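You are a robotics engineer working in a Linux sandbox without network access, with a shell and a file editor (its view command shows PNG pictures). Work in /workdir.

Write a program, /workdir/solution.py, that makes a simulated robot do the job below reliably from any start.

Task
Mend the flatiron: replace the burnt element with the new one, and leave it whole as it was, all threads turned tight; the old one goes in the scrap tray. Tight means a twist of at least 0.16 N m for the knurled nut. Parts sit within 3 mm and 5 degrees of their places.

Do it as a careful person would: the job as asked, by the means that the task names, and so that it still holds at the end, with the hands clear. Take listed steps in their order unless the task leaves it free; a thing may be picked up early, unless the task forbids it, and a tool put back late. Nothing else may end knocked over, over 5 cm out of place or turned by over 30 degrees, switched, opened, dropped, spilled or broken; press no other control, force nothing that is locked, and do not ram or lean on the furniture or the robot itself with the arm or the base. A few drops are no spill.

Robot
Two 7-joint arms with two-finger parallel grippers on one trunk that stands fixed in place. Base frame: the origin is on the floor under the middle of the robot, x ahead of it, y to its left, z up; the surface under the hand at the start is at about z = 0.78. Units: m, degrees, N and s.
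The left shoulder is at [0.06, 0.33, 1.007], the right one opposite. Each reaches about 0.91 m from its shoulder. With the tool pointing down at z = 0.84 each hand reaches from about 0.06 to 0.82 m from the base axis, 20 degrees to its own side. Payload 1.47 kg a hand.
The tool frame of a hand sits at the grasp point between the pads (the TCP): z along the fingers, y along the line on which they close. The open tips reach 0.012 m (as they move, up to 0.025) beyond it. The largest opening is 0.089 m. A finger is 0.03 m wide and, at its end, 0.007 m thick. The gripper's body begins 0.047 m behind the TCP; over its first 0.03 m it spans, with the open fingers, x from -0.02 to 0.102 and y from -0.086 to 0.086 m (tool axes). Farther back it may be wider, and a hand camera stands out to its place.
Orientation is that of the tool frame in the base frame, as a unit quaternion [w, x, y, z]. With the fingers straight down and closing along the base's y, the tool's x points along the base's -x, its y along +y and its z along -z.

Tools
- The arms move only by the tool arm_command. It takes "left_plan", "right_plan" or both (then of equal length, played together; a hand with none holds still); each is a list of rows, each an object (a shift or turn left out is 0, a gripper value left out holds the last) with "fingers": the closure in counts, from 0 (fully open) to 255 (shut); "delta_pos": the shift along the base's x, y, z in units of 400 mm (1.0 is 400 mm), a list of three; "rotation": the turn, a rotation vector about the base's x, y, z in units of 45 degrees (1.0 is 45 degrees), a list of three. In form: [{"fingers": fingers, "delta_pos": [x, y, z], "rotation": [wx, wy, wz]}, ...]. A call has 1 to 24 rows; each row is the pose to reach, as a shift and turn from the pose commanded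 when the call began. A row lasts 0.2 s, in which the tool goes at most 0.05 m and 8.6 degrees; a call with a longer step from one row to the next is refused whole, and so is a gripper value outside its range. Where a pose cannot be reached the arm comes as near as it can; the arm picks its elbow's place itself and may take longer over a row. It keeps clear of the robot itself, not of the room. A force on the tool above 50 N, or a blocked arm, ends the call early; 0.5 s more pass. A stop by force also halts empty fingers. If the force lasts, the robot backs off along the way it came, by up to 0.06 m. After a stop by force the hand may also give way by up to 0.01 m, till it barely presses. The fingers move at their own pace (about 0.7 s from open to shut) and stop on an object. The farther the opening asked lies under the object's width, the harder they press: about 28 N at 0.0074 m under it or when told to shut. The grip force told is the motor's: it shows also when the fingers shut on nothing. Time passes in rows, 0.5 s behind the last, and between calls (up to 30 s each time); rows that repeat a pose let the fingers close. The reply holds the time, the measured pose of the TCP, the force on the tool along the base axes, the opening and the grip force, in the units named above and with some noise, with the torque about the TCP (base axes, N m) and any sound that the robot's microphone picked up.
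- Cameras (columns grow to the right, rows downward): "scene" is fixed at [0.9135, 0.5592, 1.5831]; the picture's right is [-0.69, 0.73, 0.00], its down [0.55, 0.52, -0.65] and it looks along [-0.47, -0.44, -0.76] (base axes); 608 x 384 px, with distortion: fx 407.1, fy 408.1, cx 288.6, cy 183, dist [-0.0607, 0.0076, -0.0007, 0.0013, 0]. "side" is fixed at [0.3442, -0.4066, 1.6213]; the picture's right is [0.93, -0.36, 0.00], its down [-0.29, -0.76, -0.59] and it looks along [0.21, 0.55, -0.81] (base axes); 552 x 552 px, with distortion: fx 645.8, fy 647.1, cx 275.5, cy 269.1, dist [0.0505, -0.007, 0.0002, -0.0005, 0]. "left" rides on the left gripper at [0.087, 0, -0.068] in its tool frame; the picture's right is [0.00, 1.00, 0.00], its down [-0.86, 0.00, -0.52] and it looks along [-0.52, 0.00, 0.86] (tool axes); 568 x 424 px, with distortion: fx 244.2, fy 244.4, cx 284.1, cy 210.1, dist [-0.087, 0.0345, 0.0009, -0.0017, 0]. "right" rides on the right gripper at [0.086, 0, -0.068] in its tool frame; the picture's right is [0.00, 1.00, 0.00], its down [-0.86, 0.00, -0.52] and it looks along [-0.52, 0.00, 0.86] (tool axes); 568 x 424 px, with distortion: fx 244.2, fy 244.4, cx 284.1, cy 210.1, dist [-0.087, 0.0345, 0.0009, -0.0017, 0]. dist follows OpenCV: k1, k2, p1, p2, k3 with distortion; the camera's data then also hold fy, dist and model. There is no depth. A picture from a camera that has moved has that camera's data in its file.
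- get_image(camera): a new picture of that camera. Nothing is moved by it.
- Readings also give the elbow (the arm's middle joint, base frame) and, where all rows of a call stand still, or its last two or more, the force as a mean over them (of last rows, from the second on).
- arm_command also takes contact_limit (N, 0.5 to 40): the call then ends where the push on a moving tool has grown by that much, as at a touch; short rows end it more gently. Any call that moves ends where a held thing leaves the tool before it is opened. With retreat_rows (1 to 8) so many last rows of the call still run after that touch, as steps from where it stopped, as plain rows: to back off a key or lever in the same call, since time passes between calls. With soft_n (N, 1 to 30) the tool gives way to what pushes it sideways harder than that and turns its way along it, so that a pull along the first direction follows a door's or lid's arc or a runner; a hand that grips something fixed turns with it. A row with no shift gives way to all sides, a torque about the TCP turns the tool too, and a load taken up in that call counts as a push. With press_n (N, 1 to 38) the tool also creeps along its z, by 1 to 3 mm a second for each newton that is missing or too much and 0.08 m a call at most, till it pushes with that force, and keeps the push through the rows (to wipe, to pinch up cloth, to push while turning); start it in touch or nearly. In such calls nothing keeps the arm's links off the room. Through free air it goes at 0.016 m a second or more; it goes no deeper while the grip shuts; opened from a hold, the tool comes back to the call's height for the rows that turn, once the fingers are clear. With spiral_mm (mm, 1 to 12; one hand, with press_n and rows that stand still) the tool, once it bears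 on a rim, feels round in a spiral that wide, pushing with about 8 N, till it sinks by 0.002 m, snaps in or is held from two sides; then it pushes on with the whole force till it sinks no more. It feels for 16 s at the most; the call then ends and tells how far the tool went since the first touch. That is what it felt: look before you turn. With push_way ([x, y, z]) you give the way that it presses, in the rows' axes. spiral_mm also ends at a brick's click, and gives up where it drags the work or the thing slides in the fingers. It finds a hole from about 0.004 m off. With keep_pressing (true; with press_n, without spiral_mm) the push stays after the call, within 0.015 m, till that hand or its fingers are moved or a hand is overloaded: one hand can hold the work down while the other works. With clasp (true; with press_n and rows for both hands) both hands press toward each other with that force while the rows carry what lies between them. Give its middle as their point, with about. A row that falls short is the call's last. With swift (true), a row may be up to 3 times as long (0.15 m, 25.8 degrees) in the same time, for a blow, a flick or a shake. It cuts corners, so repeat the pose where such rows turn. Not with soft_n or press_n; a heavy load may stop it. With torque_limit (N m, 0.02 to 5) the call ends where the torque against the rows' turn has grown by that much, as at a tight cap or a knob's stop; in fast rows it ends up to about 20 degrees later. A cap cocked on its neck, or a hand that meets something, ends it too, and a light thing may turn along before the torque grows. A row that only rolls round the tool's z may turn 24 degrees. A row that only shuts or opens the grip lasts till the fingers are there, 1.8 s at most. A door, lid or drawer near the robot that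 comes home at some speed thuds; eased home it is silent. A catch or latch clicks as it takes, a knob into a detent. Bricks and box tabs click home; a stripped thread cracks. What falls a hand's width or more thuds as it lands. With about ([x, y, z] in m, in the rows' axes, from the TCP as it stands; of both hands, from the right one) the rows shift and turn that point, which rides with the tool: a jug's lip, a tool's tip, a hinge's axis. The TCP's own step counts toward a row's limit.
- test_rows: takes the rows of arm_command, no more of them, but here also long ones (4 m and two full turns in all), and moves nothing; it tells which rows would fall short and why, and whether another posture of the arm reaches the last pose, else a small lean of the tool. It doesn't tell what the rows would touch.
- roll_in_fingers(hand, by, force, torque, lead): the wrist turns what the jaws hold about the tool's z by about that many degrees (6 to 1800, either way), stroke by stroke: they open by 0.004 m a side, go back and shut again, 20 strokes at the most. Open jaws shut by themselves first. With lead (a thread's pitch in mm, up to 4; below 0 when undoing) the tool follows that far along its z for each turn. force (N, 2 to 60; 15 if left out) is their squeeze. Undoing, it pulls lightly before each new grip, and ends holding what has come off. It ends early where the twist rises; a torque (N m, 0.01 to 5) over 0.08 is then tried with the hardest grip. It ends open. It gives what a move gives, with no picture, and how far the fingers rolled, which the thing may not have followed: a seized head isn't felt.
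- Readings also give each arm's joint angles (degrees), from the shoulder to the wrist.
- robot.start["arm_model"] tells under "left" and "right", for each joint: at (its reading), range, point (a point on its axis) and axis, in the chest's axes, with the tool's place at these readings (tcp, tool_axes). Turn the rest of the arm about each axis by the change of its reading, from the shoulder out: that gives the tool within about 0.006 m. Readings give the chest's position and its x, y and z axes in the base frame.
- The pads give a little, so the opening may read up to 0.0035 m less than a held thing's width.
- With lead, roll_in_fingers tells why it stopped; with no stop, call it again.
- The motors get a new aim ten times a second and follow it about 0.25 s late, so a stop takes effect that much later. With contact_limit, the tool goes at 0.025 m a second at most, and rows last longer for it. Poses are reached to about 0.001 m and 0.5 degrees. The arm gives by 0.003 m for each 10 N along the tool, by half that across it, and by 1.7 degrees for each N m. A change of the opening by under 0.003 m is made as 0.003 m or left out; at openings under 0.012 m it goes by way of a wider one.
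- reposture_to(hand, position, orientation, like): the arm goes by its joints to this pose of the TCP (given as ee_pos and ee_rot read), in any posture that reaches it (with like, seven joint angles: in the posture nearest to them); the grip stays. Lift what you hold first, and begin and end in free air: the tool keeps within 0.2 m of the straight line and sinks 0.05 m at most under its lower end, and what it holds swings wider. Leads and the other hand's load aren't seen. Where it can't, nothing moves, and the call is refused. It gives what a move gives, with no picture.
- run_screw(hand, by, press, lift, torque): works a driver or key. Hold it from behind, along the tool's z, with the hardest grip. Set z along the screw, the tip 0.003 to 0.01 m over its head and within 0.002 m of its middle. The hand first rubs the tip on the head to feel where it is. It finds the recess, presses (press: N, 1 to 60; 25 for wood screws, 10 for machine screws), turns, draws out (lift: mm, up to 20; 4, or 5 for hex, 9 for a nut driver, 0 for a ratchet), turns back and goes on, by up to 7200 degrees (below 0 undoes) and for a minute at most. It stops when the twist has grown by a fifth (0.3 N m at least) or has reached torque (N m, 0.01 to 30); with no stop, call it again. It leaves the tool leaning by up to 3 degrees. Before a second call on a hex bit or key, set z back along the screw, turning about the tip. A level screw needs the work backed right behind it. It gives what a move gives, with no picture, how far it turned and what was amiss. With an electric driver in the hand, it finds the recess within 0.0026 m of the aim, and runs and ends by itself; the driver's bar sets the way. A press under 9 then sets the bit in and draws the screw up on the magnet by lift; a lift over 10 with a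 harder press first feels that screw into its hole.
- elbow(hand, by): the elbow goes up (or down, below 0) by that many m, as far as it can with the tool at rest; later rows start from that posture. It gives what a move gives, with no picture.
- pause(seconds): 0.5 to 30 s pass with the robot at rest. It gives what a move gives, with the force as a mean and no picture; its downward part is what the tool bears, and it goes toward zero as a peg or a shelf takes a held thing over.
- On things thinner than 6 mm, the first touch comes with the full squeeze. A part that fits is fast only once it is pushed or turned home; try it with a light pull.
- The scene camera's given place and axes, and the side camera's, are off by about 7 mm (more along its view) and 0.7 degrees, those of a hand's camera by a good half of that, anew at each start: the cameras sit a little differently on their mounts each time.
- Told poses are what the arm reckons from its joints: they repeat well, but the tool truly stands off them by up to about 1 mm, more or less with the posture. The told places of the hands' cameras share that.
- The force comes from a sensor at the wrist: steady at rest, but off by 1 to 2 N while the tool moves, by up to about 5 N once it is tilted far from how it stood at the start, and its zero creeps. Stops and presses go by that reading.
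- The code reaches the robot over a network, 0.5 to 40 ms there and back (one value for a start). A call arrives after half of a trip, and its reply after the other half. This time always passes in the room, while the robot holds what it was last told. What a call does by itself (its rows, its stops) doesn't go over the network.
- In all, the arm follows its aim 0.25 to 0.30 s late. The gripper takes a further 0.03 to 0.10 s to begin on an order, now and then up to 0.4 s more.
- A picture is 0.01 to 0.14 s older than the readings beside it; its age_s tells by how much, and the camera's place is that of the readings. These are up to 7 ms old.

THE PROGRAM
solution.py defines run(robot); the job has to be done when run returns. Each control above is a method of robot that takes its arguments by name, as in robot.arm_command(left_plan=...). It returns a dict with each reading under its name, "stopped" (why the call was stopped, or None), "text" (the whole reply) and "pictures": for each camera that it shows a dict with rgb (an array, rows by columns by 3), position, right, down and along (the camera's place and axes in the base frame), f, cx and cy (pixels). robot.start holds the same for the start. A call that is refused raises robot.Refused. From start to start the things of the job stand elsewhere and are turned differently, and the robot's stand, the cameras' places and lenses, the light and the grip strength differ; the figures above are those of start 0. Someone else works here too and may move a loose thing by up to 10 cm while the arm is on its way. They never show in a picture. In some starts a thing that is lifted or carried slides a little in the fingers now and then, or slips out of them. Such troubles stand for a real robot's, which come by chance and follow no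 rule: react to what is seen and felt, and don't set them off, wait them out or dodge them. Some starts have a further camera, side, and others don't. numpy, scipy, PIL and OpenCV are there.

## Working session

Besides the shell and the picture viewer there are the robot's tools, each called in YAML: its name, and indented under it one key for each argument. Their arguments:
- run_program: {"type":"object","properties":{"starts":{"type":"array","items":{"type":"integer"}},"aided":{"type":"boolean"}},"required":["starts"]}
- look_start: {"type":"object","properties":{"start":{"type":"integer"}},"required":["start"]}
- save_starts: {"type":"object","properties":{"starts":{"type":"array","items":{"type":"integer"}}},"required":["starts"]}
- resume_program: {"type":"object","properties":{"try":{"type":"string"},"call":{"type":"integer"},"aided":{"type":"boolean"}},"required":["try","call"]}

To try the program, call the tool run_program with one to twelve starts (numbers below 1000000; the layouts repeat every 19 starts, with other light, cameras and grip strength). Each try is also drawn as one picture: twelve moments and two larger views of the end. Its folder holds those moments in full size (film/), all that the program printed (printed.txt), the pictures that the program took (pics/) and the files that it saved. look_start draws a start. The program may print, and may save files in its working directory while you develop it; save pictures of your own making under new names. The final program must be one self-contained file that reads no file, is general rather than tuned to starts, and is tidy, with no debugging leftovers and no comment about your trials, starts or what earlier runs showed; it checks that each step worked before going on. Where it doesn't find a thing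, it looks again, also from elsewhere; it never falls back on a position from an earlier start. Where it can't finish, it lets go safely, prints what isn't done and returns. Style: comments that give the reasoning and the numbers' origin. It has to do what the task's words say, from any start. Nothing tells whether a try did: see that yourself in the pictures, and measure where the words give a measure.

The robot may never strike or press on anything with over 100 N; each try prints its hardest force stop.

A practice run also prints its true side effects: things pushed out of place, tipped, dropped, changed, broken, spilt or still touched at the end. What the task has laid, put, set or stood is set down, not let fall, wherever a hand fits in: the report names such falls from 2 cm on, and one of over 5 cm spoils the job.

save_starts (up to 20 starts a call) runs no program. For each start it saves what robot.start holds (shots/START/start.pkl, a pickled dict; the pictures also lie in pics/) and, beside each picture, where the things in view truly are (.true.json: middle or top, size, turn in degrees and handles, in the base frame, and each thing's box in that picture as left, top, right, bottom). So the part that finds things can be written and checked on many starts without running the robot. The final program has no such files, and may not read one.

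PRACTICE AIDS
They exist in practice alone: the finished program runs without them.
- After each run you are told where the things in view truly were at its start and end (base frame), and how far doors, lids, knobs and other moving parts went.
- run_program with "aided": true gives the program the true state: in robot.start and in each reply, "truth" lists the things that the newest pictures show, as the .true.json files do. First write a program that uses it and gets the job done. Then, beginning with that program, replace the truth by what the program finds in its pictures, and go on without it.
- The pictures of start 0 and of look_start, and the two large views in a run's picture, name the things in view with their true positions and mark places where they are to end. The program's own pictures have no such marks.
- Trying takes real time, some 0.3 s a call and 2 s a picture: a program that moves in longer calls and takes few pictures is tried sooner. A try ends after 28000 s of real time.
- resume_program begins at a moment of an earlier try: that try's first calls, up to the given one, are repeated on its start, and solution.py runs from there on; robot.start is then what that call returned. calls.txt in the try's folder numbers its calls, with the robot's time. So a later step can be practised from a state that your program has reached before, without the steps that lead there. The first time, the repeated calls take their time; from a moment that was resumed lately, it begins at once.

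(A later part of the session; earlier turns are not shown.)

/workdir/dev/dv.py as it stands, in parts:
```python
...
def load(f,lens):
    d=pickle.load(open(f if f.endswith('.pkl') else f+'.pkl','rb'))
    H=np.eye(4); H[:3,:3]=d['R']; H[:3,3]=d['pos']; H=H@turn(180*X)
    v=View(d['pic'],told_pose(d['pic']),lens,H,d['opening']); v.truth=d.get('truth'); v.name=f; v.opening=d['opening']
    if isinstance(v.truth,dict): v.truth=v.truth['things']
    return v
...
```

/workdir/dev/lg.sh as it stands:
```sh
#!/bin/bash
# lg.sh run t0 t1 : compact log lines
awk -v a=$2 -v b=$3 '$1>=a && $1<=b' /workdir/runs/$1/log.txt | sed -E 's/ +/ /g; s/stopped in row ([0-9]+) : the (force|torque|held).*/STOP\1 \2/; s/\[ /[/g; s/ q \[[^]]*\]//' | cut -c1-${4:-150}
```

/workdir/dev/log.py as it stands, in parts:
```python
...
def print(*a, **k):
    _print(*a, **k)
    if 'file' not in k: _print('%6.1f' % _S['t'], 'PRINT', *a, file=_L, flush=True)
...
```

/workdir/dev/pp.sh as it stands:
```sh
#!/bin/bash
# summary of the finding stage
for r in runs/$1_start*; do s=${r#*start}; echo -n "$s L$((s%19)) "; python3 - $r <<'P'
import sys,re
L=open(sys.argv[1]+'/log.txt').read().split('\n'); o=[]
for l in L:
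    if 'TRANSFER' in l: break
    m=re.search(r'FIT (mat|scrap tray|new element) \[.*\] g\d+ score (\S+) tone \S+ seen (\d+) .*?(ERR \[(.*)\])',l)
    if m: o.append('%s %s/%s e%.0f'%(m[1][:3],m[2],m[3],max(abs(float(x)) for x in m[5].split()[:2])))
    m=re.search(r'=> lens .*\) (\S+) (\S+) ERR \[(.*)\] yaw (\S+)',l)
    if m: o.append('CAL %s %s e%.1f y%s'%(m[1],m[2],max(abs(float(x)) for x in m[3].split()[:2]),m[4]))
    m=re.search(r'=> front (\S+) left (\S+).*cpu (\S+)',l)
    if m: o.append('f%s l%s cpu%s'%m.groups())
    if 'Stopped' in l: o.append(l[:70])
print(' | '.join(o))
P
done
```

run_program:
  starts: [1027,1028,1032,1035,3000,3001,3002,3003,3004,3005,3006,3007]
  aided: true

```text
start 1027: the program ran to its end; ended at 575 s after 262 calls; force stops 0; side effects: none; picture: runs/027_start1027/film.png
truly, at the start (base frame, m): flatiron base middle [0.667, 0.179, 0.843], turned -81.0 degrees; new element middle [0.609, 0.426, 0.801], turned 139.0 degrees; chrome hood middle [0.667, 0.179, 0.812], turned -81.0 degrees; red flatiron handle middle [0.664, 0.198, 0.853], turned -81.0 degrees; knurled nut middle [0.657, 0.238, 0.894], turned -81.0 degrees; knurled nut middle [0.674, 0.139, 0.894], turned -81.0 degrees; scrap top [0.628, -0.1, 0.784], turned -80.0 degrees; scrap tray middle [0.628, -0.1, 0.791], turned -80.0 degrees
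truly, at the end (base frame, m): flatiron base middle [0.667, 0.18, 0.843], turned -81.0 degrees; new element middle [0.615, 0.428, 0.801], turned 136.0 degrees; chrome hood middle [0.667, 0.18, 0.812], turned -81.0 degrees; red flatiron handle middle [0.664, 0.199, 0.853], turned -80.0 degrees; knurled nut middle [0.657, 0.239, 0.894], turned 112.0 degrees; knurled nut middle [0.673, 0.14, 0.894], turned 139.0 degrees; scrap top [0.628, -0.1, 0.784], turned -80.0 degrees; element rest middle [0.675, 0.49, 0.788], turned -90.0 degrees
truly, parts that move: large fibre router front antenna turns from 4 (shut) to 95 (open) degrees: 4.4 at the start, 4.4 to 4.4 on the way, 4.4 at the end
loosening twist max 0.27 27 17 23 20 19 16 17 12 10 8 5 0 12 22 27 26
loosening twist max 0.30 30 24 22 18 19 15 13 11 12 9 9 7 7 7 5 4
The flatiron is mended, and the burnt element is in the scrap tray.
end t 575.0 pictures 26

start 1028: the program ran to its end; ended at 578 s after 279 calls; force stops 0; side effects: none; picture: runs/027_start1028/film.png
truly, at the start (base frame, m): flatiron base middle [0.731, 0.202, 0.843], turned -93.0 degrees; new element middle [0.702, 0.558, 0.804], turned 164.0 degrees; chrome hood middle [0.731, 0.202, 0.812], turned -93.0 degrees; red flatiron handle middle [0.732, 0.221, 0.853], turned -93.0 degrees; knurled nut middle [0.734, 0.261, 0.894], turned -93.0 degrees; knurled nut middle [0.729, 0.161, 0.894], turned -93.0 degrees; scrap top [0.692, -0.136, 0.784], turned -76.0 degrees
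truly, at the end (base frame, m): flatiron base middle [0.715, 0.205, 0.843], turned -92.0 degrees; new element middle [0.702, 0.558, 0.804], turned 164.0 degrees; chrome hood middle [0.715, 0.205, 0.812], turned -92.0 degrees; red flatiron handle middle [0.715, 0.224, 0.853], turned -92.0 degrees; knurled nut middle [0.717, 0.264, 0.894], turned 110.0 degrees; knurled nut middle [0.713, 0.164, 0.894], turned 105.0 degrees; scrap top [0.692, -0.136, 0.784], turned -76.0 degrees
truly, parts that move: large fibre router front antenna turns from 4 (shut) to 95 (open) degrees: 4.4 at the start, 4.4 to 4.4 on the way, 4.4 at the end
loosening twist max 0.24 24 22 19 16 15 13 12 10 11 9 9 6 7 5 4 4
loosening twist max 0.32 2 14 25 32 31 31 24 23 19 16 16 15 13 14 9 12
The flatiron is mended, and the burnt element is in the scrap tray.
end t 577.7 pictures 27

start 1032: the program ran to its end; ended at 591 s after 278 calls; force stops 0; side effects: none; picture: runs/027_start1032/film.png
truly, at the start (base frame, m): flatiron base middle [0.712, 0.124, 0.843], turned -100.0 degrees; new element middle [0.737, 0.375, 0.804], turned -126.0 degrees; chrome hood middle [0.712, 0.124, 0.812], turned -100.0 degrees; red flatiron handle middle [0.715, 0.143, 0.853], turned -100.0 degrees; knurled nut middle [0.722, 0.183, 0.894], turned -100.0 degrees; knurled nut middle [0.705, 0.084, 0.894], turned -100.0 degrees; scrap top [0.741, -0.152, 0.784], turned -90.0 degrees
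truly, at the end (base frame, m): flatiron base middle [0.695, 0.13, 0.843], turned -100.0 degrees; new element middle [0.729, 0.365, 0.804], turned -130.0 degrees; chrome hood middle [0.695, 0.13, 0.812], turned -100.0 degrees; red flatiron handle middle [0.698, 0.149, 0.853], turned -100.0 degrees; knurled nut middle [0.705, 0.188, 0.894], turned 72.0 degrees; knurled nut middle [0.688, 0.09, 0.894], turned 100.0 degrees; scrap top [0.741, -0.152, 0.784], turned -90.0 degrees
loosening twist max 0.28 28 26 22 21 20 17 15 12 12 8 5 1 10 16 27 24
loosening twist max 0.32 23 32 24 26 19 20 15 15 13 12 10 9 9 8 8 7
The flatiron is mended, and the burnt element is in the scrap tray.
end t 590.8 pictures 27

start 1035: the program ran to its end; ended at 592 s after 276 calls; force stops 0; side effects: none; picture: runs/027_start1035/film.png
truly, at the start (base frame, m): flatiron base middle [0.586, 0.191, 0.843], turned -70.0 degrees; new element middle [0.592, 0.486, 0.805], turned -62.0 degrees; chrome hood middle [0.586, 0.191, 0.812], turned -70.0 degrees; red flatiron handle middle [0.58, 0.209, 0.853], turned -70.0 degrees; knurled nut middle [0.566, 0.247, 0.894], turned -70.0 degrees; knurled nut middle [0.6, 0.153, 0.894], turned -70.0 degrees; scrap top [0.547, -0.097, 0.784], turned -88.0 degrees; scrap tray middle [0.547, -0.097, 0.791], turned -88.0 degrees; grey silicone mat middle [0.586, 0.191, 0.782], turned -70.0 degrees
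truly, at the end (base frame, m): flatiron base middle [0.587, 0.192, 0.843], turned -70.0 degrees; new element middle [0.592, 0.486, 0.805], turned -62.0 degrees; chrome hood middle [0.587, 0.192, 0.812], turned -70.0 degrees; red flatiron handle middle [0.58, 0.21, 0.853], turned -70.0 degrees; knurled nut middle [0.567, 0.248, 0.894], turned 147.0 degrees; knurled nut middle [0.6, 0.154, 0.894], turned 138.0 degrees; scrap top [0.547, -0.097, 0.784], turned -88.0 degrees; grey silicone mat middle [0.587, 0.191, 0.782], turned -70.0 degrees; element rest middle [0.633, 0.482, 0.788], turned -95.0 degrees
truly, parts that move: large fibre router front antenna turns from 4 (shut) to 95 (open) degrees: 4.4 at the start, 4.4 to 4.4 on the way, 4.4 at the end; bit case lid turns from 0 (shut) to 165 (open) degrees: -0 at the start, -0 to -0 on the way, -0 at the end
loosening twist max 0.25 1 15 25 25 24 25 22 17 16 15 12 12 12 11 9 9
loosening twist max 0.32 17 14 12 10 9 5 0 12 23 32 28 21 16 20 12 14
The flatiron is mended, and the burnt element is in the scrap tray.
end t 591.8 pictures 26

start 3000: the program ran to its end; ended at 559 s after 265 calls; force stops 0; side effects: none; picture: runs/027_start3000/film.png
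truly, at the start (base frame, m): flatiron base middle [0.683, 0.251, 0.843], turned -79.0 degrees; new element middle [0.683, 0.526, 0.803], turned 55.0 degrees; chrome hood middle [0.683, 0.251, 0.812], turned -79.0 degrees; red flatiron handle middle [0.679, 0.269, 0.853], turned -79.0 degrees; knurled nut middle [0.671, 0.309, 0.894], turned -79.0 degrees; knurled nut middle [0.691, 0.211, 0.894], turned -79.0 degrees; scrap top [0.631, -0.085, 0.784], turned -95.0 degrees; grey silicone mat middle [0.683, 0.251, 0.782], turned -79.0 degrees; element rest middle [0.72, 0.542, 0.788], turned -73.0 degrees; scrap tray middle [0.631, -0.085, 0.791], turned -95.0 degrees
truly, at the end (base frame, m): flatiron base middle [0.683, 0.251, 0.843], turned -78.0 degrees; new element middle [0.682, 0.529, 0.803], turned 57.0 degrees; chrome hood middle [0.683, 0.251, 0.812], turned -78.0 degrees; red flatiron handle middle [0.679, 0.27, 0.853], turned -78.0 degrees; knurled nut middle [0.671, 0.309, 0.894], turned 119.0 degrees; knurled nut middle [0.692, 0.211, 0.894], turned 140.0 degrees; scrap top [0.631, -0.085, 0.784], turned -95.0 degrees; grey silicone mat middle [0.683, 0.251, 0.782], turned -79.0 degrees
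loosening twist max 0.29 10 8 1 5 17 24 29 20 17 18 15 16 14 12 13 11
loosening twist max 0.31 31 24 21 20 18 17 14 15 13 11 9 9 9 7 7 6
The flatiron is mended, and the burnt element is in the scrap tray.
end t 558.5 pictures 26

start 3001: the program ran to its end; ended at 595 s after 269 calls; force stops 0; side effects: none; picture: runs/027_start3001/film.png
truly, at the start (base frame, m): flatiron base middle [0.603, 0.23, 0.843], turned -103.0 degrees; new element middle [0.631, 0.565, 0.804], turned 112.0 degrees; chrome hood middle [0.603, 0.23, 0.812], turned -103.0 degrees; red flatiron handle middle [0.607, 0.248, 0.853], turned -103.0 degrees; knurled nut middle [0.616, 0.288, 0.894], turned -103.0 degrees; knurled nut middle [0.593, 0.19, 0.894], turned -103.0 degrees; scrap top [0.63, -0.077, 0.784], turned -92.0 degrees; grey silicone mat middle [0.603, 0.23, 0.782], turned -103.0 degrees
truly, at the end (base frame, m): flatiron base middle [0.602, 0.23, 0.843], turned -104.0 degrees; new element middle [0.631, 0.565, 0.804], turned 112.0 degrees; chrome hood middle [0.602, 0.23, 0.812], turned -104.0 degrees; red flatiron handle middle [0.607, 0.249, 0.853], turned -104.0 degrees; knurled nut middle [0.616, 0.288, 0.894], turned 81.0 degrees; knurled nut middle [0.593, 0.191, 0.894], turned 69.0 degrees; scrap top [0.63, -0.077, 0.784], turned -92.0 degrees; grey silicone mat middle [0.603, 0.23, 0.782], turned -103.0 degrees; element rest middle [0.66, 0.515, 0.788], turned -71.0 degrees
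truly, parts that move: bit case lid turns from 0 (shut) to 165 (open) degrees: -0 at the start, -0 to -0 on the way, -0 at the end; large fibre router front antenna turns from 4 (shut) to 95 (open) degrees: 4.4 at the start, 4.4 to 4.4 on the way, 4.4 at the end
loosening twist max 0.22 9 22 20 19 17 17 14 14 14 11 12 10 9 9 7 7
loosening twist max 0.29 24 21 20 20 18 14 14 12 9 7 1 12 21 29 24 16
The flatiron is mended, and the burnt element is in the scrap tray.
end t 594.6 pictures 26

start 3002: the program ran to its end; ended at 575 s after 269 calls; force stops 0; side effects: none; picture: runs/027_start3002/film.png
truly, at the start (base frame, m): flatiron base middle [0.539, 0.17, 0.843], turned -91.0 degrees; new element middle [0.489, 0.404, 0.8], turned 176.0 degrees; chrome hood middle [0.539, 0.17, 0.812], turned -91.0 degrees; red flatiron handle middle [0.54, 0.189, 0.853], turned -91.0 degrees; knurled nut middle [0.54, 0.23, 0.894], turned -91.0 degrees; knurled nut middle [0.538, 0.13, 0.894], turned -91.0 degrees; scrap top [0.537, -0.113, 0.784], turned -91.0 degrees; grey silicone mat middle [0.539, 0.17, 0.782], turned -91.0 degrees; scrap tray middle [0.537, -0.113, 0.791], turned -91.0 degrees; element rest middle [0.553, 0.438, 0.788], turned -65.0 degrees
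truly, at the end (base frame, m): flatiron base middle [0.54, 0.171, 0.843], turned -91.0 degrees; new element middle [0.489, 0.404, 0.8], turned 176.0 degrees; chrome hood middle [0.54, 0.171, 0.812], turned -91.0 degrees; red flatiron handle middle [0.54, 0.19, 0.853], turned -91.0 degrees; knurled nut middle [0.541, 0.23, 0.894], turned 106.0 degrees; knurled nut middle [0.539, 0.13, 0.894], turned 128.0 degrees; scrap top [0.537, -0.113, 0.784], turned -91.0 degrees; element rest middle [0.553, 0.438, 0.788], turned -65.0 degrees; grey silicone mat middle [0.539, 0.171, 0.782], turned -91.0 degrees
loosening twist max 0.27 27 21 20 21 16 14 14 12 12 9 11 9 8 8 6 7
loosening twist max 0.28 28 27 23 18 18 13 12 15 12 11 10 10 7 7 5 6
The flatiron is mended, and the burnt element is in the scrap tray.
end t 575.1 pictures 27

start 3003: the program ran to its end; ended at 640 s after 305 calls; force stops 0; side effects: none; picture: runs/027_start3003/film.png
truly, at the start (base frame, m): flatiron base middle [0.667, 0.179, 0.843], turned -81.0 degrees; new element middle [0.609, 0.426, 0.801], turned 139.0 degrees; chrome hood middle [0.667, 0.179, 0.812], turned -81.0 degrees; red flatiron handle middle [0.664, 0.198, 0.853], turned -81.0 degrees; knurled nut middle [0.657, 0.238, 0.894], turned -81.0 degrees; knurled nut middle [0.674, 0.139, 0.894], turned -81.0 degrees; scrap top [0.628, -0.1, 0.784], turned -80.0 degrees; scrap tray middle [0.628, -0.1, 0.791], turned -80.0 degrees
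truly, at the end (base frame, m): flatiron base middle [0.666, 0.18, 0.843], turned -81.0 degrees; new element middle [0.612, 0.427, 0.801], turned 139.0 degrees; chrome hood middle [0.666, 0.18, 0.812], turned -81.0 degrees; red flatiron handle middle [0.663, 0.199, 0.853], turned -81.0 degrees; knurled nut middle [0.657, 0.238, 0.894], turned 136.0 degrees; knurled nut middle [0.672, 0.139, 0.894], turned 138.0 degrees; scrap top [0.628, -0.1, 0.784], turned -80.0 degrees; element rest middle [0.67, 0.492, 0.788], turned -88.0 degrees
truly, parts that move: large fibre router front antenna turns from 4 (shut) to 95 (open) degrees: 4.4 at the start, 4.4 to 4.4 on the way, 4.4 at the end
nut: the fingers did not get round it
loosening twist max 0.22 22 21 16 17 14 12 11 11 12 8 9 8 4 5 4 4
loosening twist max 0.31 31 31 27 27 22 23 17 15 14 12 14 14 12 10 10 6
The flatiron is mended, and the burnt element is in the scrap tray.
end t 639.7 pictures 30

start 3004: the program ran to its end; ended at 696 s after 330 calls; force stops 0; side effects: none; picture: runs/027_start3004/film.png
truly, at the start (base frame, m): flatiron base middle [0.731, 0.202, 0.843], turned -93.0 degrees; new element middle [0.701, 0.558, 0.804], turned 164.0 degrees; chrome hood middle [0.731, 0.202, 0.812], turned -93.0 degrees; red flatiron handle middle [0.732, 0.221, 0.853], turned -93.0 degrees; knurled nut middle [0.734, 0.262, 0.894], turned -93.0 degrees; knurled nut middle [0.729, 0.162, 0.894], turned -93.0 degrees; scrap top [0.692, -0.136, 0.784], turned -76.0 degrees
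truly, at the end (base frame, m): flatiron base middle [0.714, 0.205, 0.843], turned -93.0 degrees; new element middle [0.701, 0.558, 0.804], turned 164.0 degrees; chrome hood middle [0.714, 0.205, 0.812], turned -93.0 degrees; red flatiron handle middle [0.715, 0.225, 0.853], turned -93.0 degrees; knurled nut middle [0.717, 0.265, 0.894], turned 105.0 degrees; knurled nut middle [0.712, 0.165, 0.894], turned 70.0 degrees; scrap top [0.692, -0.136, 0.784], turned -76.0 degrees
truly, parts that move: large fibre router front antenna turns from 4 (shut) to 95 (open) degrees: 4.4 at the start, 4.4 to 4.4 on the way, 4.4 at the end
nut: it slipped out of the fingers
loosening twist max 0.24 24 20 15 16 16 15 12 10 -4 8 8 7 7 4 4 4
loosening twist max 0.29 28 25 22 21 19 16 14 13 10 7 1 1 15 20 25 29
The flatiron is mended, and the burnt element is in the scrap tray.
end t 696.2 pictures 33

start 3005: the program ran to its end; ended at 610 s after 282 calls; force stops 0; side effects: none; picture: runs/027_start3005/film.png
truly, at the start (base frame, m): flatiron base middle [0.607, 0.152, 0.843], turned -104.0 degrees; new element middle [0.553, 0.41, 0.798], turned 114.0 degrees; chrome hood middle [0.607, 0.152, 0.812], turned -104.0 degrees; red flatiron handle middle [0.612, 0.171, 0.853], turned -104.0 degrees; knurled nut middle [0.621, 0.21, 0.894], turned -104.0 degrees; knurled nut middle [0.598, 0.113, 0.894], turned -104.0 degrees; scrap top [0.538, -0.157, 0.784], turned -98.0 degrees; scrap tray middle [0.538, -0.157, 0.791], turned -98.0 degrees; grey silicone mat middle [0.607, 0.152, 0.782], turned -104.0 degrees; element rest middle [0.621, 0.443, 0.788], turned -73.0 degrees
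truly, at the end (base frame, m): flatiron base middle [0.607, 0.153, 0.843], turned -104.0 degrees; new element middle [0.553, 0.41, 0.798], turned 115.0 degrees; chrome hood middle [0.607, 0.153, 0.812], turned -104.0 degrees; red flatiron handle middle [0.611, 0.172, 0.853], turned -104.0 degrees; knurled nut middle [0.621, 0.211, 0.894], turned 74.0 degrees; knurled nut middle [0.597, 0.114, 0.894], turned 99.0 degrees; scrap top [0.538, -0.157, 0.784], turned -98.0 degrees; element rest middle [0.621, 0.443, 0.788], turned -73.0 degrees; grey silicone mat middle [0.607, 0.153, 0.782], turned -104.0 degrees
loosening twist max 0.24 19 17 14 13 12 8 7 0 1 16 13 24 18 16 14 14
loosening twist max 0.28 28 23 20 21 19 18 14 15 12 10 11 10 8 7 7 6
The flatiron is mended, and the burnt element is in the scrap tray.
end t 610.0 pictures 26

start 3006: the program ran to its end; ended at 681 s after 314 calls; force stops 0; side effects: none; picture: runs/027_start3006/film.png
truly, at the start (base frame, m): flatiron base middle [0.624, 0.218, 0.843], turned -89.0 degrees; new element middle [0.585, 0.477, 0.802], turned 145.0 degrees; chrome hood middle [0.624, 0.218, 0.812], turned -89.0 degrees; red flatiron handle middle [0.624, 0.237, 0.853], turned -89.0 degrees; knurled nut middle [0.623, 0.277, 0.894], turned -89.0 degrees; knurled nut middle [0.624, 0.178, 0.894], turned -89.0 degrees; scrap top [0.636, -0.054, 0.784], turned -98.0 degrees; scrap tray middle [0.636, -0.054, 0.791], turned -98.0 degrees; grey silicone mat middle [0.624, 0.218, 0.782], turned -89.0 degrees
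truly, at the end (base frame, m): flatiron base middle [0.624, 0.218, 0.843], turned -89.0 degrees; new element middle [0.585, 0.477, 0.802], turned 146.0 degrees; chrome hood middle [0.624, 0.219, 0.812], turned -89.0 degrees; red flatiron handle middle [0.624, 0.238, 0.853], turned -89.0 degrees; knurled nut middle [0.624, 0.278, 0.894], turned 110.0 degrees; knurled nut middle [0.625, 0.178, 0.894], turned 105.0 degrees; scrap top [0.636, -0.054, 0.784], turned -98.0 degrees; element rest middle [0.62, 0.487, 0.788], turned -74.0 degrees; grey silicone mat middle [0.624, 0.218, 0.782], turned -89.0 degrees
truly, parts that move: bit case lid turns from 0 (shut) to 165 (open) degrees: -0 at the start, -0 to -0 on the way, -0 at the end
nut: the fingers did not get round it
loosening twist max 0.29 29 24 25 19 19 16 13 14 14 12 11 9 8 6 5 6
loosening twist max 0.32 15 10 7 5 1 13 25 32 31 29 26 22 18 18 9 14
The flatiron is mended, and the burnt element is in the scrap tray.
end t 680.8 pictures 32

start 3007: the program ran to its end; ended at 594 s after 272 calls; force stops 0; side effects: none; picture: runs/027_start3007/film.png
truly, at the start (base frame, m): flatiron base middle [0.641, 0.144, 0.843], turned -61.0 degrees; new element middle [0.641, 0.389, 0.805], turned -32.0 degrees; chrome hood middle [0.641, 0.144, 0.812], turned -61.0 degrees; red flatiron handle middle [0.632, 0.161, 0.853], turned -61.0 degrees; knurled nut middle [0.613, 0.197, 0.894], turned -61.0 degrees; knurled nut middle [0.661, 0.109, 0.894], turned -61.0 degrees; scrap top [0.655, -0.186, 0.784], turned -82.0 degrees; scrap tray middle [0.655, -0.186, 0.791], turned -82.0 degrees
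truly, at the end (base frame, m): flatiron base middle [0.64, 0.146, 0.843], turned -61.0 degrees; new element middle [0.641, 0.389, 0.805], turned -32.0 degrees; chrome hood middle [0.641, 0.146, 0.812], turned -61.0 degrees; red flatiron handle middle [0.631, 0.163, 0.853], turned -61.0 degrees; knurled nut middle [0.612, 0.198, 0.894], turned 145.0 degrees; knurled nut middle [0.66, 0.111, 0.894], turned 173.0 degrees; scrap top [0.655, -0.186, 0.784], turned -82.0 degrees; element rest middle [0.646, 0.422, 0.788], turned -79.0 degrees
truly, parts that move: large fibre router front antenna turns from 4 (shut) to 95 (open) degrees: 4.4 at the start, 4.4 to 4.4 on the way, 4.4 at the end
loosening twist max 0.31 30 31 26 23 24 18 20 17 16 12 12 10 7 1 13 23
loosening twist max 0.25 8 5 0 6 19 25 23 24 19 18 13 14 12 13 12 9
The flatiron is mended, and the burnt element is in the scrap tray.
end t 593.8 pictures 26
```

```bash
cd /workdir; dev/pp.sh 027; python3 - <<'P'
import pickle,glob
for s in (1027,1032,3003):
    o=[]
    for f in sorted(glob.glob('/workdir/runs/027_start%d/v0*.pkl'%s)):
        d=pickle.load(open(f,'rb')); u=[u for u in d['truth'] if u['name']=='new element']
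        if u: o.append('%d:%d,%d,%d'%(d['t'],u[0]['centre'][0]*1000,u[0]['centre'][1]*1000,u[0]['yaw']))
    print(s,' '.join(o))
P
for s in 3003 3006; do grep -B14 -A12 "did not get round" runs/027_start$s/log.txt | cut -c1-190; echo; done
```

```text
1027 L1 mat 0.70/176 e6 | CAL 0.62 0.91 e0.2 y0.5 | scr 0.61/152 e3 | new 0.75/790 e1 | new 0.78/546 e1 | f0.480 l0.650 cpu2.3
1028 L2 mat 0.71/161 e2 | CAL 0.62 0.91 e0.7 y0.4 | scr 0.66/160 e7 | new 0.78/723 e1 | new 0.86/532 e1 | f0.530 l0.650 cpu3.0
1032 L6 mat 0.71/171 e2 | CAL 0.45 0.80 e1.6 y-0.1 | scr 0.76/132 e7 | new 0.46/591 e2 | new 0.64/551 e1 | f0.580 l0.603 cpu7.1
1035 L9 mat 0.78/195 e7 | CAL 0.53 0.88 e0.6 y-0.0 | scr 0.59/140 e5 | new 0.74/821 e0 | new 0.76/543 e0 | f0.430 l0.650 cpu8.5
3000 L17 mat 0.66/172 e6 | CAL 0.56 0.87 e1.6 y0.3 | scr 0.62/159 e3 | new 0.64/821 e1 | new 0.74/549 e1 | f0.530 l0.700 cpu2.5
3001 L18 mat 0.72/201 e6 | CAL 0.61 0.91 e0.8 y-0.1 | scr 0.73/154 e10 | new 0.84/812 e1 | new 0.83/560 e1 | f0.480 l0.700 cpu7.5
3002 L0 mat 0.71/201 e2 | CAL 0.47 0.84 e0.3 y-0.5 | scr 0.59/134 e7 | new 0.62/826 e0 | new 0.67/548 e0 | f0.380 l0.650 cpu7.0
3003 L1 mat 0.69/179 e6 | CAL 0.59 0.89 e0.3 y0.5 | scr 0.64/154 e3 | new 0.71/770 e0 | new 0.75/546 e1 | f0.480 l0.650 cpu3.5
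3004 L2 mat 0.70/152 e1 | CAL 0.49 0.82 e0.2 y0.3 | scr 0.56/159 e7 | new 0.48/774 e0 | new 0.69/533 e0 | f0.530 l0.650 cpu3.7
3005 L3 mat 0.69/192 e4 | CAL 0.60 0.88 e0.6 y0.5 | scr 0.56/128 e8 | new 0.71/836 e1 | new 0.71/553 e1 | f0.430 l0.603 cpu4.1
3006 L4 mat 0.74/192 e3 | CAL 0.59 0.89 e0.5 y-0.4 | scr 0.58/151 e2 | new 0.79/757 e0 | new 0.78/561 e0 | f0.480 l0.648 cpu6.1
3007 L5 mat 0.75/181 e4 | CAL 0.58 0.91 e0.8 y-0.4 | scr 0.67/135 e3 | new 0.78/812 e1 | new 0.80/537 e0 | f0.480 l0.600 cpu2.0
1027 12:609,426,139 19:609,426,139 35:609,426,139 39:609,426,139 43:609,426,139 55:609,426,139 87:609,426,139 93:609,426,139 103:609,426,139 107:609,426,139 179:609,426,139 195:609,426,139 201:609,426,139 273:609,426,139 288:615,428,136 295:615,428,136 301:615,428,136 316:615,428,136 322:615,428,136 329:615,428,136 402:615,428,136 409:615,428,136 427:615,428,136 433:615,428,136 439:615,428,136 513:615,428,136
1032 12:737,375,-126 19:737,375,-126 34:737,375,-126 38:737,375,-126 42:737,375,-126 52:737,375,-126 84:737,375,-126 90:737,375,-126 98:737,375,-126 114:737,375,-126 124:737,375,-126 194:737,375,-126 210:737,375,-126 215:737,375,-126 285:737,375,-126 301:741,373,-129 306:741,373,-129 311:741,373,-129 327:729,365,-130 333:729,365,-130 339:729,365,-130 414:729,365,-130 421:729,365,-130 439:729,365,-130 445:729,365,-130 451:729,365,-130 530:729,365,-130
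3003 12:609,426,139 19:609,426,139 32:609,426,139 36:609,426,139 40:609,426,139 54:609,426,139 82:609,426,139 89:609,426,139 98:609,426,139 104:609,426,139 176:609,426,139 192:609,426,139 198:609,426,139 270:609,426,139 286:612,427,139 291:612,427,139 296:612,427,139 311:612,427,139 318:612,427,139 324:612,427,139 409:612,427,139 414:612,427,139 430:612,427,139 435:612,427,139 439:612,427,139 460:612,427,139 482:612,427,139 488:612,427,139 495:612,427,139 578:612,427,139
 409.1      FIND nut
 411.1          . (664.4 190.3 985.8 | -80.8 -0.2 0.1) lag [-0.2  0.3  0.8] F [-0.3 -0.2  0.4] tz -0.02 op 55.1 0.1 q [ 11   3 -67] 
 412.5          . (577.0 518.7 985.2 | -79.8 -0.0 0.2) lag [-0.7  1.5  0.2] F [-0.1  0.3  0.6] tz -0.01 op 55.1 0.1 q [ -21    1 -100] 
 413.6          . (577.7 516.9 950.4 | -79.9 0.2 0.1) lag [-0.  -0.3  0.4] F [0.1 0.  0.7] tz -0.01 op 55.1 0.0 q [-21   1 -99] 
 414.7          . (577.6 516.9 950.6 | -79.9 0.2 0.1) lag [-0.1 -0.3  0.6] F [0.  0.1 0.4] tz -0.01 op 55.1 0.1 q [-21   1 -99] 
 414.7        look 22
 414.7        FIT nut [22] g1 score 0.75 tone 0.91 seen 87 (577.4 517.2 780.1 | -79.9 0.0 0.0) ERR [-0.6  0.2  0.1] yaw 146.1 tilt 0
 414.7        FIT nut [22] g1 score 0.75 tone 0.91 seen 87 (577.4 517.2 780.0 | -79.9 0.0 0.0) ERR [-0.6  0.2  0. ] yaw 146.1 tilt 0
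 414.7      PICK nut
 416.3          . (577.7 516.9 950.6 | -79.9 0.2 0.1) lag [ 0.3 -0.3  0.6] F [-0.1 -0.2  0.2] tz -0.01 op 55.1 0.1 q [-21   1 -99] 
 416.3        GRASP nut
 421.6            . (577.5 516.8 832.1 | -79.9 0.2 0.1) lag [ 0.1 -0.4  0. ] F [0.1 0.  0.4] tz -0.01 op 55.1 0.1 q [-21   1 -99] 
 423.4            . (577.9 517.2 809.2 | -79.9 0.1 0.2) lag [0.5 0.  1.7] F [-0.8  0.   3.4] tz -0.02 op 55.1 0.1 q [-21   1 -99] 
 424.7            . (577.5 517.0 807.6 | -79.9 0.1 0.2) lag [ 0.1 -0.2  0.1] F [-0.2  0.   0.7] tz -0.02 op 0.0 20.8 q [-21   1 -99] 
 424.7 PRINT nut: the fingers did not get round it
 424.7      RELEASE
 426.2          . (577.3 517.0 808.5 | -79.9 -0.0 0.3) lag [-0.1 -0.2  1. ] F [-0.9 -0.3  3.2] tz -0.02 op 55.1 0.0 q [-21   1 -99] 
 427.2          . (577.5 517.1 837.6 | -79.9 0.1 0.2) lag [ 0.1 -0.1  0.1] F [-0.1  0.   0.4] tz -0.01 op 55.1 0.2 q [-21   2 -99] 
 428.7          . (577.1 517.1 950.5 | -79.9 0.1 0.2) lag [-0.3 -0.1  0.5] F [0.  0.2 0.2] tz -0.01 op 55.1 0.1 q [-21   2 -99] 
 428.7      HUNT nut
 429.9          . (577.9 516.9 990.6 | -89.9 -0.2 -0.1) lag [ 0.5 -0.3  0.6] F [-0.1  0.   0.4] tz 0.0 op 55.1 0.1 q [ -22    3 -109] 
 430.9          . (578.0 516.9 990.3 | -89.9 -0.2 -0.1) lag [ 0.6 -0.3  0.3] F [0.1 0.2 0.3] tz 0.0 op 55.1 0.1 q [ -22    3 -109] 
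 430.9        look 23
 434.0          . (577.6 517.1 989.8 | 30.0 -0.1 -0.1) lag [ 0.2 -0.1 -0.2] F [ 0.  -0.2  0.5] tz -0.01 op 55.1 0.1 q [-16  -4   9] 
 435.0          . (577.5 517.1 989.9 | 29.9 -0.1 -0.1) lag [ 0.1 -0.1 -0.1] F [ 0.  -0.1  0.4] tz -0.01 op 55.1 0.1 q [-16  -4   9] 
 435.0        look 24
 438.2          . (577.9 517.5 989.8 | 150.0 -0.1 -0.2) lag [ 0.5  0.3 -0.2] F [0.1 0.2 0.6] tz -0.01 op 55.1 0.1 q [-18  -2 130] 

 297.2        FIT iron [16] g1 score 0.68 tone 0.48 seen 383 (624.0 228.1 783.5 | -89.4 0.0 0.0) ERR [ 0.1  0.6 -0.5] yaw -0.4 tilt 0
 297.2      FIND nut
 298.9          . (624.2 228.2 985.9 | -89.3 -0.1 0.2) lag [-0.1  0.2  0.9] F [0.2 0.  0.1] tz -0.01 op 54.9 0.1 q [  9   1 -79] 
 300.8          . (710.3 161.5 985.5 | -150.1 -0.2 -0.2) lag [ 0.5 -0.2  0.5] F [0.2 0.  0.3] tz -0.01 op 54.9 0.2 q [  13    3 -135] 
 302.0          . (721.4 159.0 949.6 | -149.9 -0.3 -0.2) lag [ 0.   0.3 -0.4] F [0.2 0.1 0.2] tz 0.0 op 54.9 0.1 q [  13    3 -135] 
 303.0          . (721.5 159.0 950.0 | -149.9 -0.2 -0.1) lag [ 0.1  0.3 -0. ] F [0.2 0.1 0.5] tz 0.0 op 54.9 0.0 q [  13    3 -135] 
 303.0        look 17
 303.0        FIT nut [17] g1 score 0.73 tone 0.91 seen 87 (727.2 157.2 780.1 | -149.9 0.0 -0.0) ERR [ 0.2 -0.9  0.1] yaw 164.1 tilt 0
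 303.0        FIT nut [17] g1 score 0.73 tone 0.91 seen 87 (727.2 157.2 780.0 | -149.9 0.0 0.0) ERR [ 0.2 -0.8  0. ] yaw 164.1 tilt 0
 303.0      PICK nut
 303.0        GRASP nut
 309.1            . (727.3 157.0 837.3 | -149.9 -0.2 -0.1) lag [ 0.1 -0.2 -0.2] F [0.1 0.1 0.1] tz 0.0 op 54.9 0.0 q [  13    3 -134] 
 311.2            . (727.2 157.1 807.5 | -149.9 -0.2 -0.1) lag [-0.  -0.1  0. ] F [0.3 0.1 0.3] tz -0.02 op 54.9 0.1 q [  12    4 -134] 
 313.0            . (727.2 157.1 807.5 | -149.9 -0.2 -0.1) lag [-0.  -0.1  0. ] F [0.2 0.1 0.2] tz -0.01 op 0.0 22.2 q [  12    4 -134] 
 313.0 PRINT nut: the fingers did not get round it
 313.0      RELEASE
 314.8          . (727.2 157.1 807.5 | -149.9 -0.2 -0.1) lag [-0.  -0.1  0. ] F [0.3 0.  0.3] tz -0.01 op 54.9 0.2 q [  12    4 -134] 
 315.9          . (727.1 156.7 838.0 | -149.9 -0.0 0.1) lag [-0.1 -0.5  0.5] F [0.1 0.2 0.1] tz -0.01 op 54.9 0.1 q [  12    4 -134] 
 317.4          . (721.5 158.5 950.4 | -149.9 -0.0 0.1) lag [ 0.1 -0.2  0.4] F [0.3 0.1 0.1] tz 0.0 op 54.9 0.1 q [  14    2 -135] 
 317.4      HUNT nut
 318.5          . (709.3 161.8 984.9 | -149.9 -0.0 0.1) lag [-0.5  0.1 -0.1] F [0.4 0.1 0. ] tz 0.0 op 54.9 0.0 q [  14    2 -135] 
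 319.8          . (675.6 158.6 989.8 | -125.4 -0.1 0.1) lag [-0.5  0.4 -0.2] F [0.4 0.  0.2] tz -0.01 op 54.9 0.0 q [  16   -1 -110] 
 320.8          . (675.9 158.4 989.8 | -125.5 -0.1 0.1) lag [-0.2  0.2 -0.2] F [0.3 0.2 0.2] tz -0.02 op 54.9 0.2 q [  16   -1 -110] 
 320.8        look 18
 324.0          . (676.5 158.3 989.6 | -5.7 0.1 -0.1) lag [ 0.4  0.1 -0.4] F [0.3 0.2 0.1] tz 0.0 op 54.9 0.0 q [17 -2  9] 
 325.0          . (676.6 158.3 990.0 | -5.8 0.1 -0.1) lag [0.5 0.1 0. ] F [0.3 0.2 0.2] tz 0.0 op 54.9 0.0 q [17 -2  9] 
 325.0        look 19
```

```bash
cd /workdir && for s in 3003 3006; do grep -A40 "did not get round" runs/027_start$s/log.txt | grep "FIT nut" | head -2 | cut -c1-160; done; for s in 1027 1032; do grep "=> front" runs/027_start$s/log.txt | cut -c1-260; done; dev/lg.sh 027_start1027 270 289 150; dev/lg.sh 027_start1032 285 328 150 | grep -v "F \[-\?0\.[0-9]* *-\?0\.[0-9]* *-\?0\."; python3 - <<'P'
import pickle,cv2,numpy as np
g=lambda s,n:cv2.imdecode(pickle.load(open('runs/027_start%d/v%03d.pkl'%(s,n),'rb'))['pic']['rgb'],1)[...,::-1]
ims=[g(1027,14),g(1027,15),g(3003,22),g(1032,15),g(1032,16),g(1032,18)]
cv2.imwrite('v/a.png',np.vstack([np.hstack(ims[:3]),np.hstack(ims[3:])]))
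P
```

```text
 439.2        FIT nut [23, 24, 25] g26 score 0.74 tone 0.89 seen 263 (561.8 565.0 781.6 | -79.9 1.7 0.6) ERR [-0.2 -0.2  1.6] yaw 144.1 tilt 0
 439.2        FIT nut [23, 24, 25] g1 score 0.74 tone 0.89 seen 263 (561.7 565.0 780.0 | -79.9 0.0 0.0) ERR [-0.3 -0.   0. ] yaw 144.1 tilt 0
 329.2        FIT nut [18, 19, 20] g26 score 0.75 tone 0.58 seen 263 (738.5 87.4 781.5 | -149.9 0.9 -1.5) ERR [-0.5  0.2  1.5] yaw 164.1 tilt 0
 329.2        FIT nut [18, 19, 20] g1 score 0.74 tone 0.58 seen 263 (738.8 86.7 780.0 | -149.9 0.0 0.0) ERR [-0.2 -0.3  0. ] yaw 164.1 tilt 0
 103.0    => front 0.480 left 0.650 (705.0 337.5 780.0 | -70.0 0.0 0.0) (585.0 510.0 780.0 | -90.0 0.0 0.0) (532.5 -105.0 780.0 | -80.0 0.0 0.0) (532.5 120.0 780.0 | 100.0 0.0 0.0) (532.5 322.5 780.0 | -110.0 0.0 0.0) cpu 2.3
 114.9    => front 0.580 left 0.603 (742.5 292.5 780.0 | -60.0 0.0 0.0) (682.5 502.5 780.0 | -100.0 0.0 0.0) (615.0 150.0 780.0 | -100.0 0.0 0.0) (630.0 390.0 780.0 | -100.0 0.0 0.0) (615.0 -60.0 780.0 | -100.0 0.0 0.0) cpu 7.1
 272.5 . (584.8 509.6 949.6 | -89.8 0.1 -0.1) lag [-0.2 -0.4 0.1] F [0.1 0.3 -0.6] tz 0.0 op 24.8 28.2 
 272.5 MEASURE_HOLD
 273.5 . (584.8 509.5 949.5 | -89.8 0.1 -0.1) lag [-0.2 -0.5 0. ] F [0. 0.3 -0.6] tz 0.0 op 24.8 27.7 
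 273.5 look 14
 273.5 FIT nut [14] g1 score 0.83 tone 0.43 seen 62 (584.7 509.8 921.9 | -89.8 -1.2 -0.2) ERR [-0.3 1. -0.2] yaw 146.2 tilt 0
 273.5 => hold - nominal (-0.3 0.0 -0.1 | -0.0 -1.2 -0.0) cpu 0.4
 273.5 LAY
 279.3 . (585.1 509.3 831.8 | -89.8 1.1 0.1) lag [0.1 0.1 -0.4] F [0.2 0.2 0.1] tz 0.0 op 24.8 27.9 
 280.9 . (585.2 508.8 812.6 | -89.8 1.1 0.1) lag [0.2 -0.3 -0. ] F [0.1 0. -0.4] tz -0.01 op 24.8 27.7 
 282.3 . (585.3 509.1 808.1 | -89.8 1.1 0.1) lag [0.3 0. 8.5] F [0.1 0.3 0.1] tz 0.0 op 24.8 28.1 STOP5 force
 283.4 . (585.3 509.1 808.1 | -89.8 1.1 0.1) lag [0. 0. 8.5] F [0.1 0.6 0. ] tz 0.0 op 24.8 28.0 STOP3 force
 283.4 RELEASE
 284.5 . (584.9 509.1 807.9 | -89.8 1.1 0.1) lag [-0.4 0. -0.2] F [-0.4 0.3 -0.2] tz 0.0 op 54.8 0.2 
 285.5 . (584.9 508.9 838.0 | -89.8 1.0 0.2) lag [-0.4 -0.2 -0.1] F [-0.4 0.4 -0.2] tz -0.01 op 55.2 0.1 
 286.8 . (584.5 509.4 949.5 | -89.8 1.0 0.2) lag [-0.8 0.3 -0.5] F [-0.4 0.4 -0.2] tz -0.01 op 55.2 0.1 
 286.8 => True cpu 0.0
 286.8 RELEASE
 286.8 FIND nut
 287.8 . (584.7 509.5 949.5 | -89.8 0.2 0.1) lag [-0.6 -0.4 -0.5] F [0. 0.6 0. ] tz -0.01 op 55.2 0.0 
 288.8 . (584.6 509.5 949.5 | -89.8 0.2 0.1) lag [-0.7 -0.4 -0.5] F [-0.3 0.5 -0.2] tz 0.0 op 55.2 0.0 
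 288.8 look 15
 288.8 FIT nut [15] g1 score 0.75 tone 0.85 seen 87 (585.3 509.5 780.1 | -89.8 0.0 -0.0) ERR [0.3 0.5 0.1] yaw 146.2 tilt 0
 288.8 FIT nut [15] g1 score 0.74 tone 0.85 seen 87 (585.3 509.5 780.0 | -89.8 0.0 0.0) ERR [0.3 0.5 0. ] yaw 146.2 tilt 0
 288.8 FASTEN nut
 288.8 TRANSFER nut
 288.8 RELEASE
 288.8 FIND iron
 285.6 look 15
 285.6 FIT nut [15] g1 score 0.69 tone 0.63 seen 75 (682.6 503.2 921.7 | -99.8 -1.4 0.2) ERR [-0.4 1.3 -0.3] yaw 162.2 tilt 0
 285.6 => hold - nominal (-0.9 0.1 -0.1 | 0.0 -1.4 -0.0) cpu 0.4
 285.6 LAY
 295.5 RELEASE
 296.8 . (681.8 501.3 808.5 | -99.8 1.7 0.1) lag [0. 0.2 0.7] F [-0.8 -0.2 1.7] tz 0.02 op 54.8 0.0 
 299.4 => True cpu 0.0
 299.4 RELEASE
 299.4 FIND nut
 301.4 look 16
 301.4 FIT nut [16] g1 score 0.68 tone 0.87 seen 86 (682.1 502.0 780.0 | -99.8 -0.0 -0.0) ERR [-0.9 1. 0. ] yaw 162.2 tilt 0
 301.4 FIT nut [16] g1 score 0.68 tone 0.87 seen 86 (682.1 502.0 780.0 | -99.8 0.0 0.0) ERR [-0.9 1. 0. ] yaw 162.2 tilt 0
 301.4 FASTEN nut
 301.4 TRANSFER nut
 301.4 RELEASE
 301.4 FIND iron
 306.5 look 17
 306.5 FIT iron [17] g1 score 0.57 tone 0.60 seen 383 (695.6 140.3 784.2 | -99.9 0.0 0.0) ERR [-1. 1.9 0.2] yaw 0.1 tilt 0
 306.5 FIND nut
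 311.7 look 18
 311.7 FIT nut [18] g1 score 0.65 tone 0.89 seen 87 (743.3 291.9 780.1 | -59.7 -0.0 -0.0) ERR [-0.7 0.9 0.1] yaw 164.3 tilt 0
 311.7 FIT nut [18] g1 score 0.65 tone 0.89 seen 87 (743.3 292.0 780.0 | -59.7 0.0 0.0) ERR [-0.7 1. 0. ] yaw 164.3 tilt 0
 311.7 PICK nut
 311.7 GRASP nut
 319.4 . (743.8 292.1 809.6 | -59.7 0.1 0.4) lag [0.5 0.1 2.1] F [-1.5 0.2 3.6] tz 0.03 op 55.2 0.3 
 320.8 . (745.1 291.8 813.0 | -59.7 -0.1 0.7) lag [1.8 -0.2 5.5] F [0.5 0.1 6.6] tz 0.01 op 26.0 27.7 
 324.4 MOUNT nut
 326.4 MEASURE_HOLD
 327.4 look 19
 327.4 FIT nut [19] g1 score 0.61 tone 0.45 seen 79 (704.4 189.9 917.2 | -99.8 -2.3 0.1) ERR [-0.6 1.2 0.2] yaw 164.2 tilt 1
 327.4 => hold - nominal (-0.5 0.0 -4.7 | 0.0 -2.2 -0.0) cpu 0.4
 327.4 FIT iron [19] g1 score 0.54 tone 0.81 seen 236 (695.9 139.8 784.2 | -99.8 0.0 0.0) ERR [-0.7 1.4 0.2] yaw 0.2 tilt 0
```

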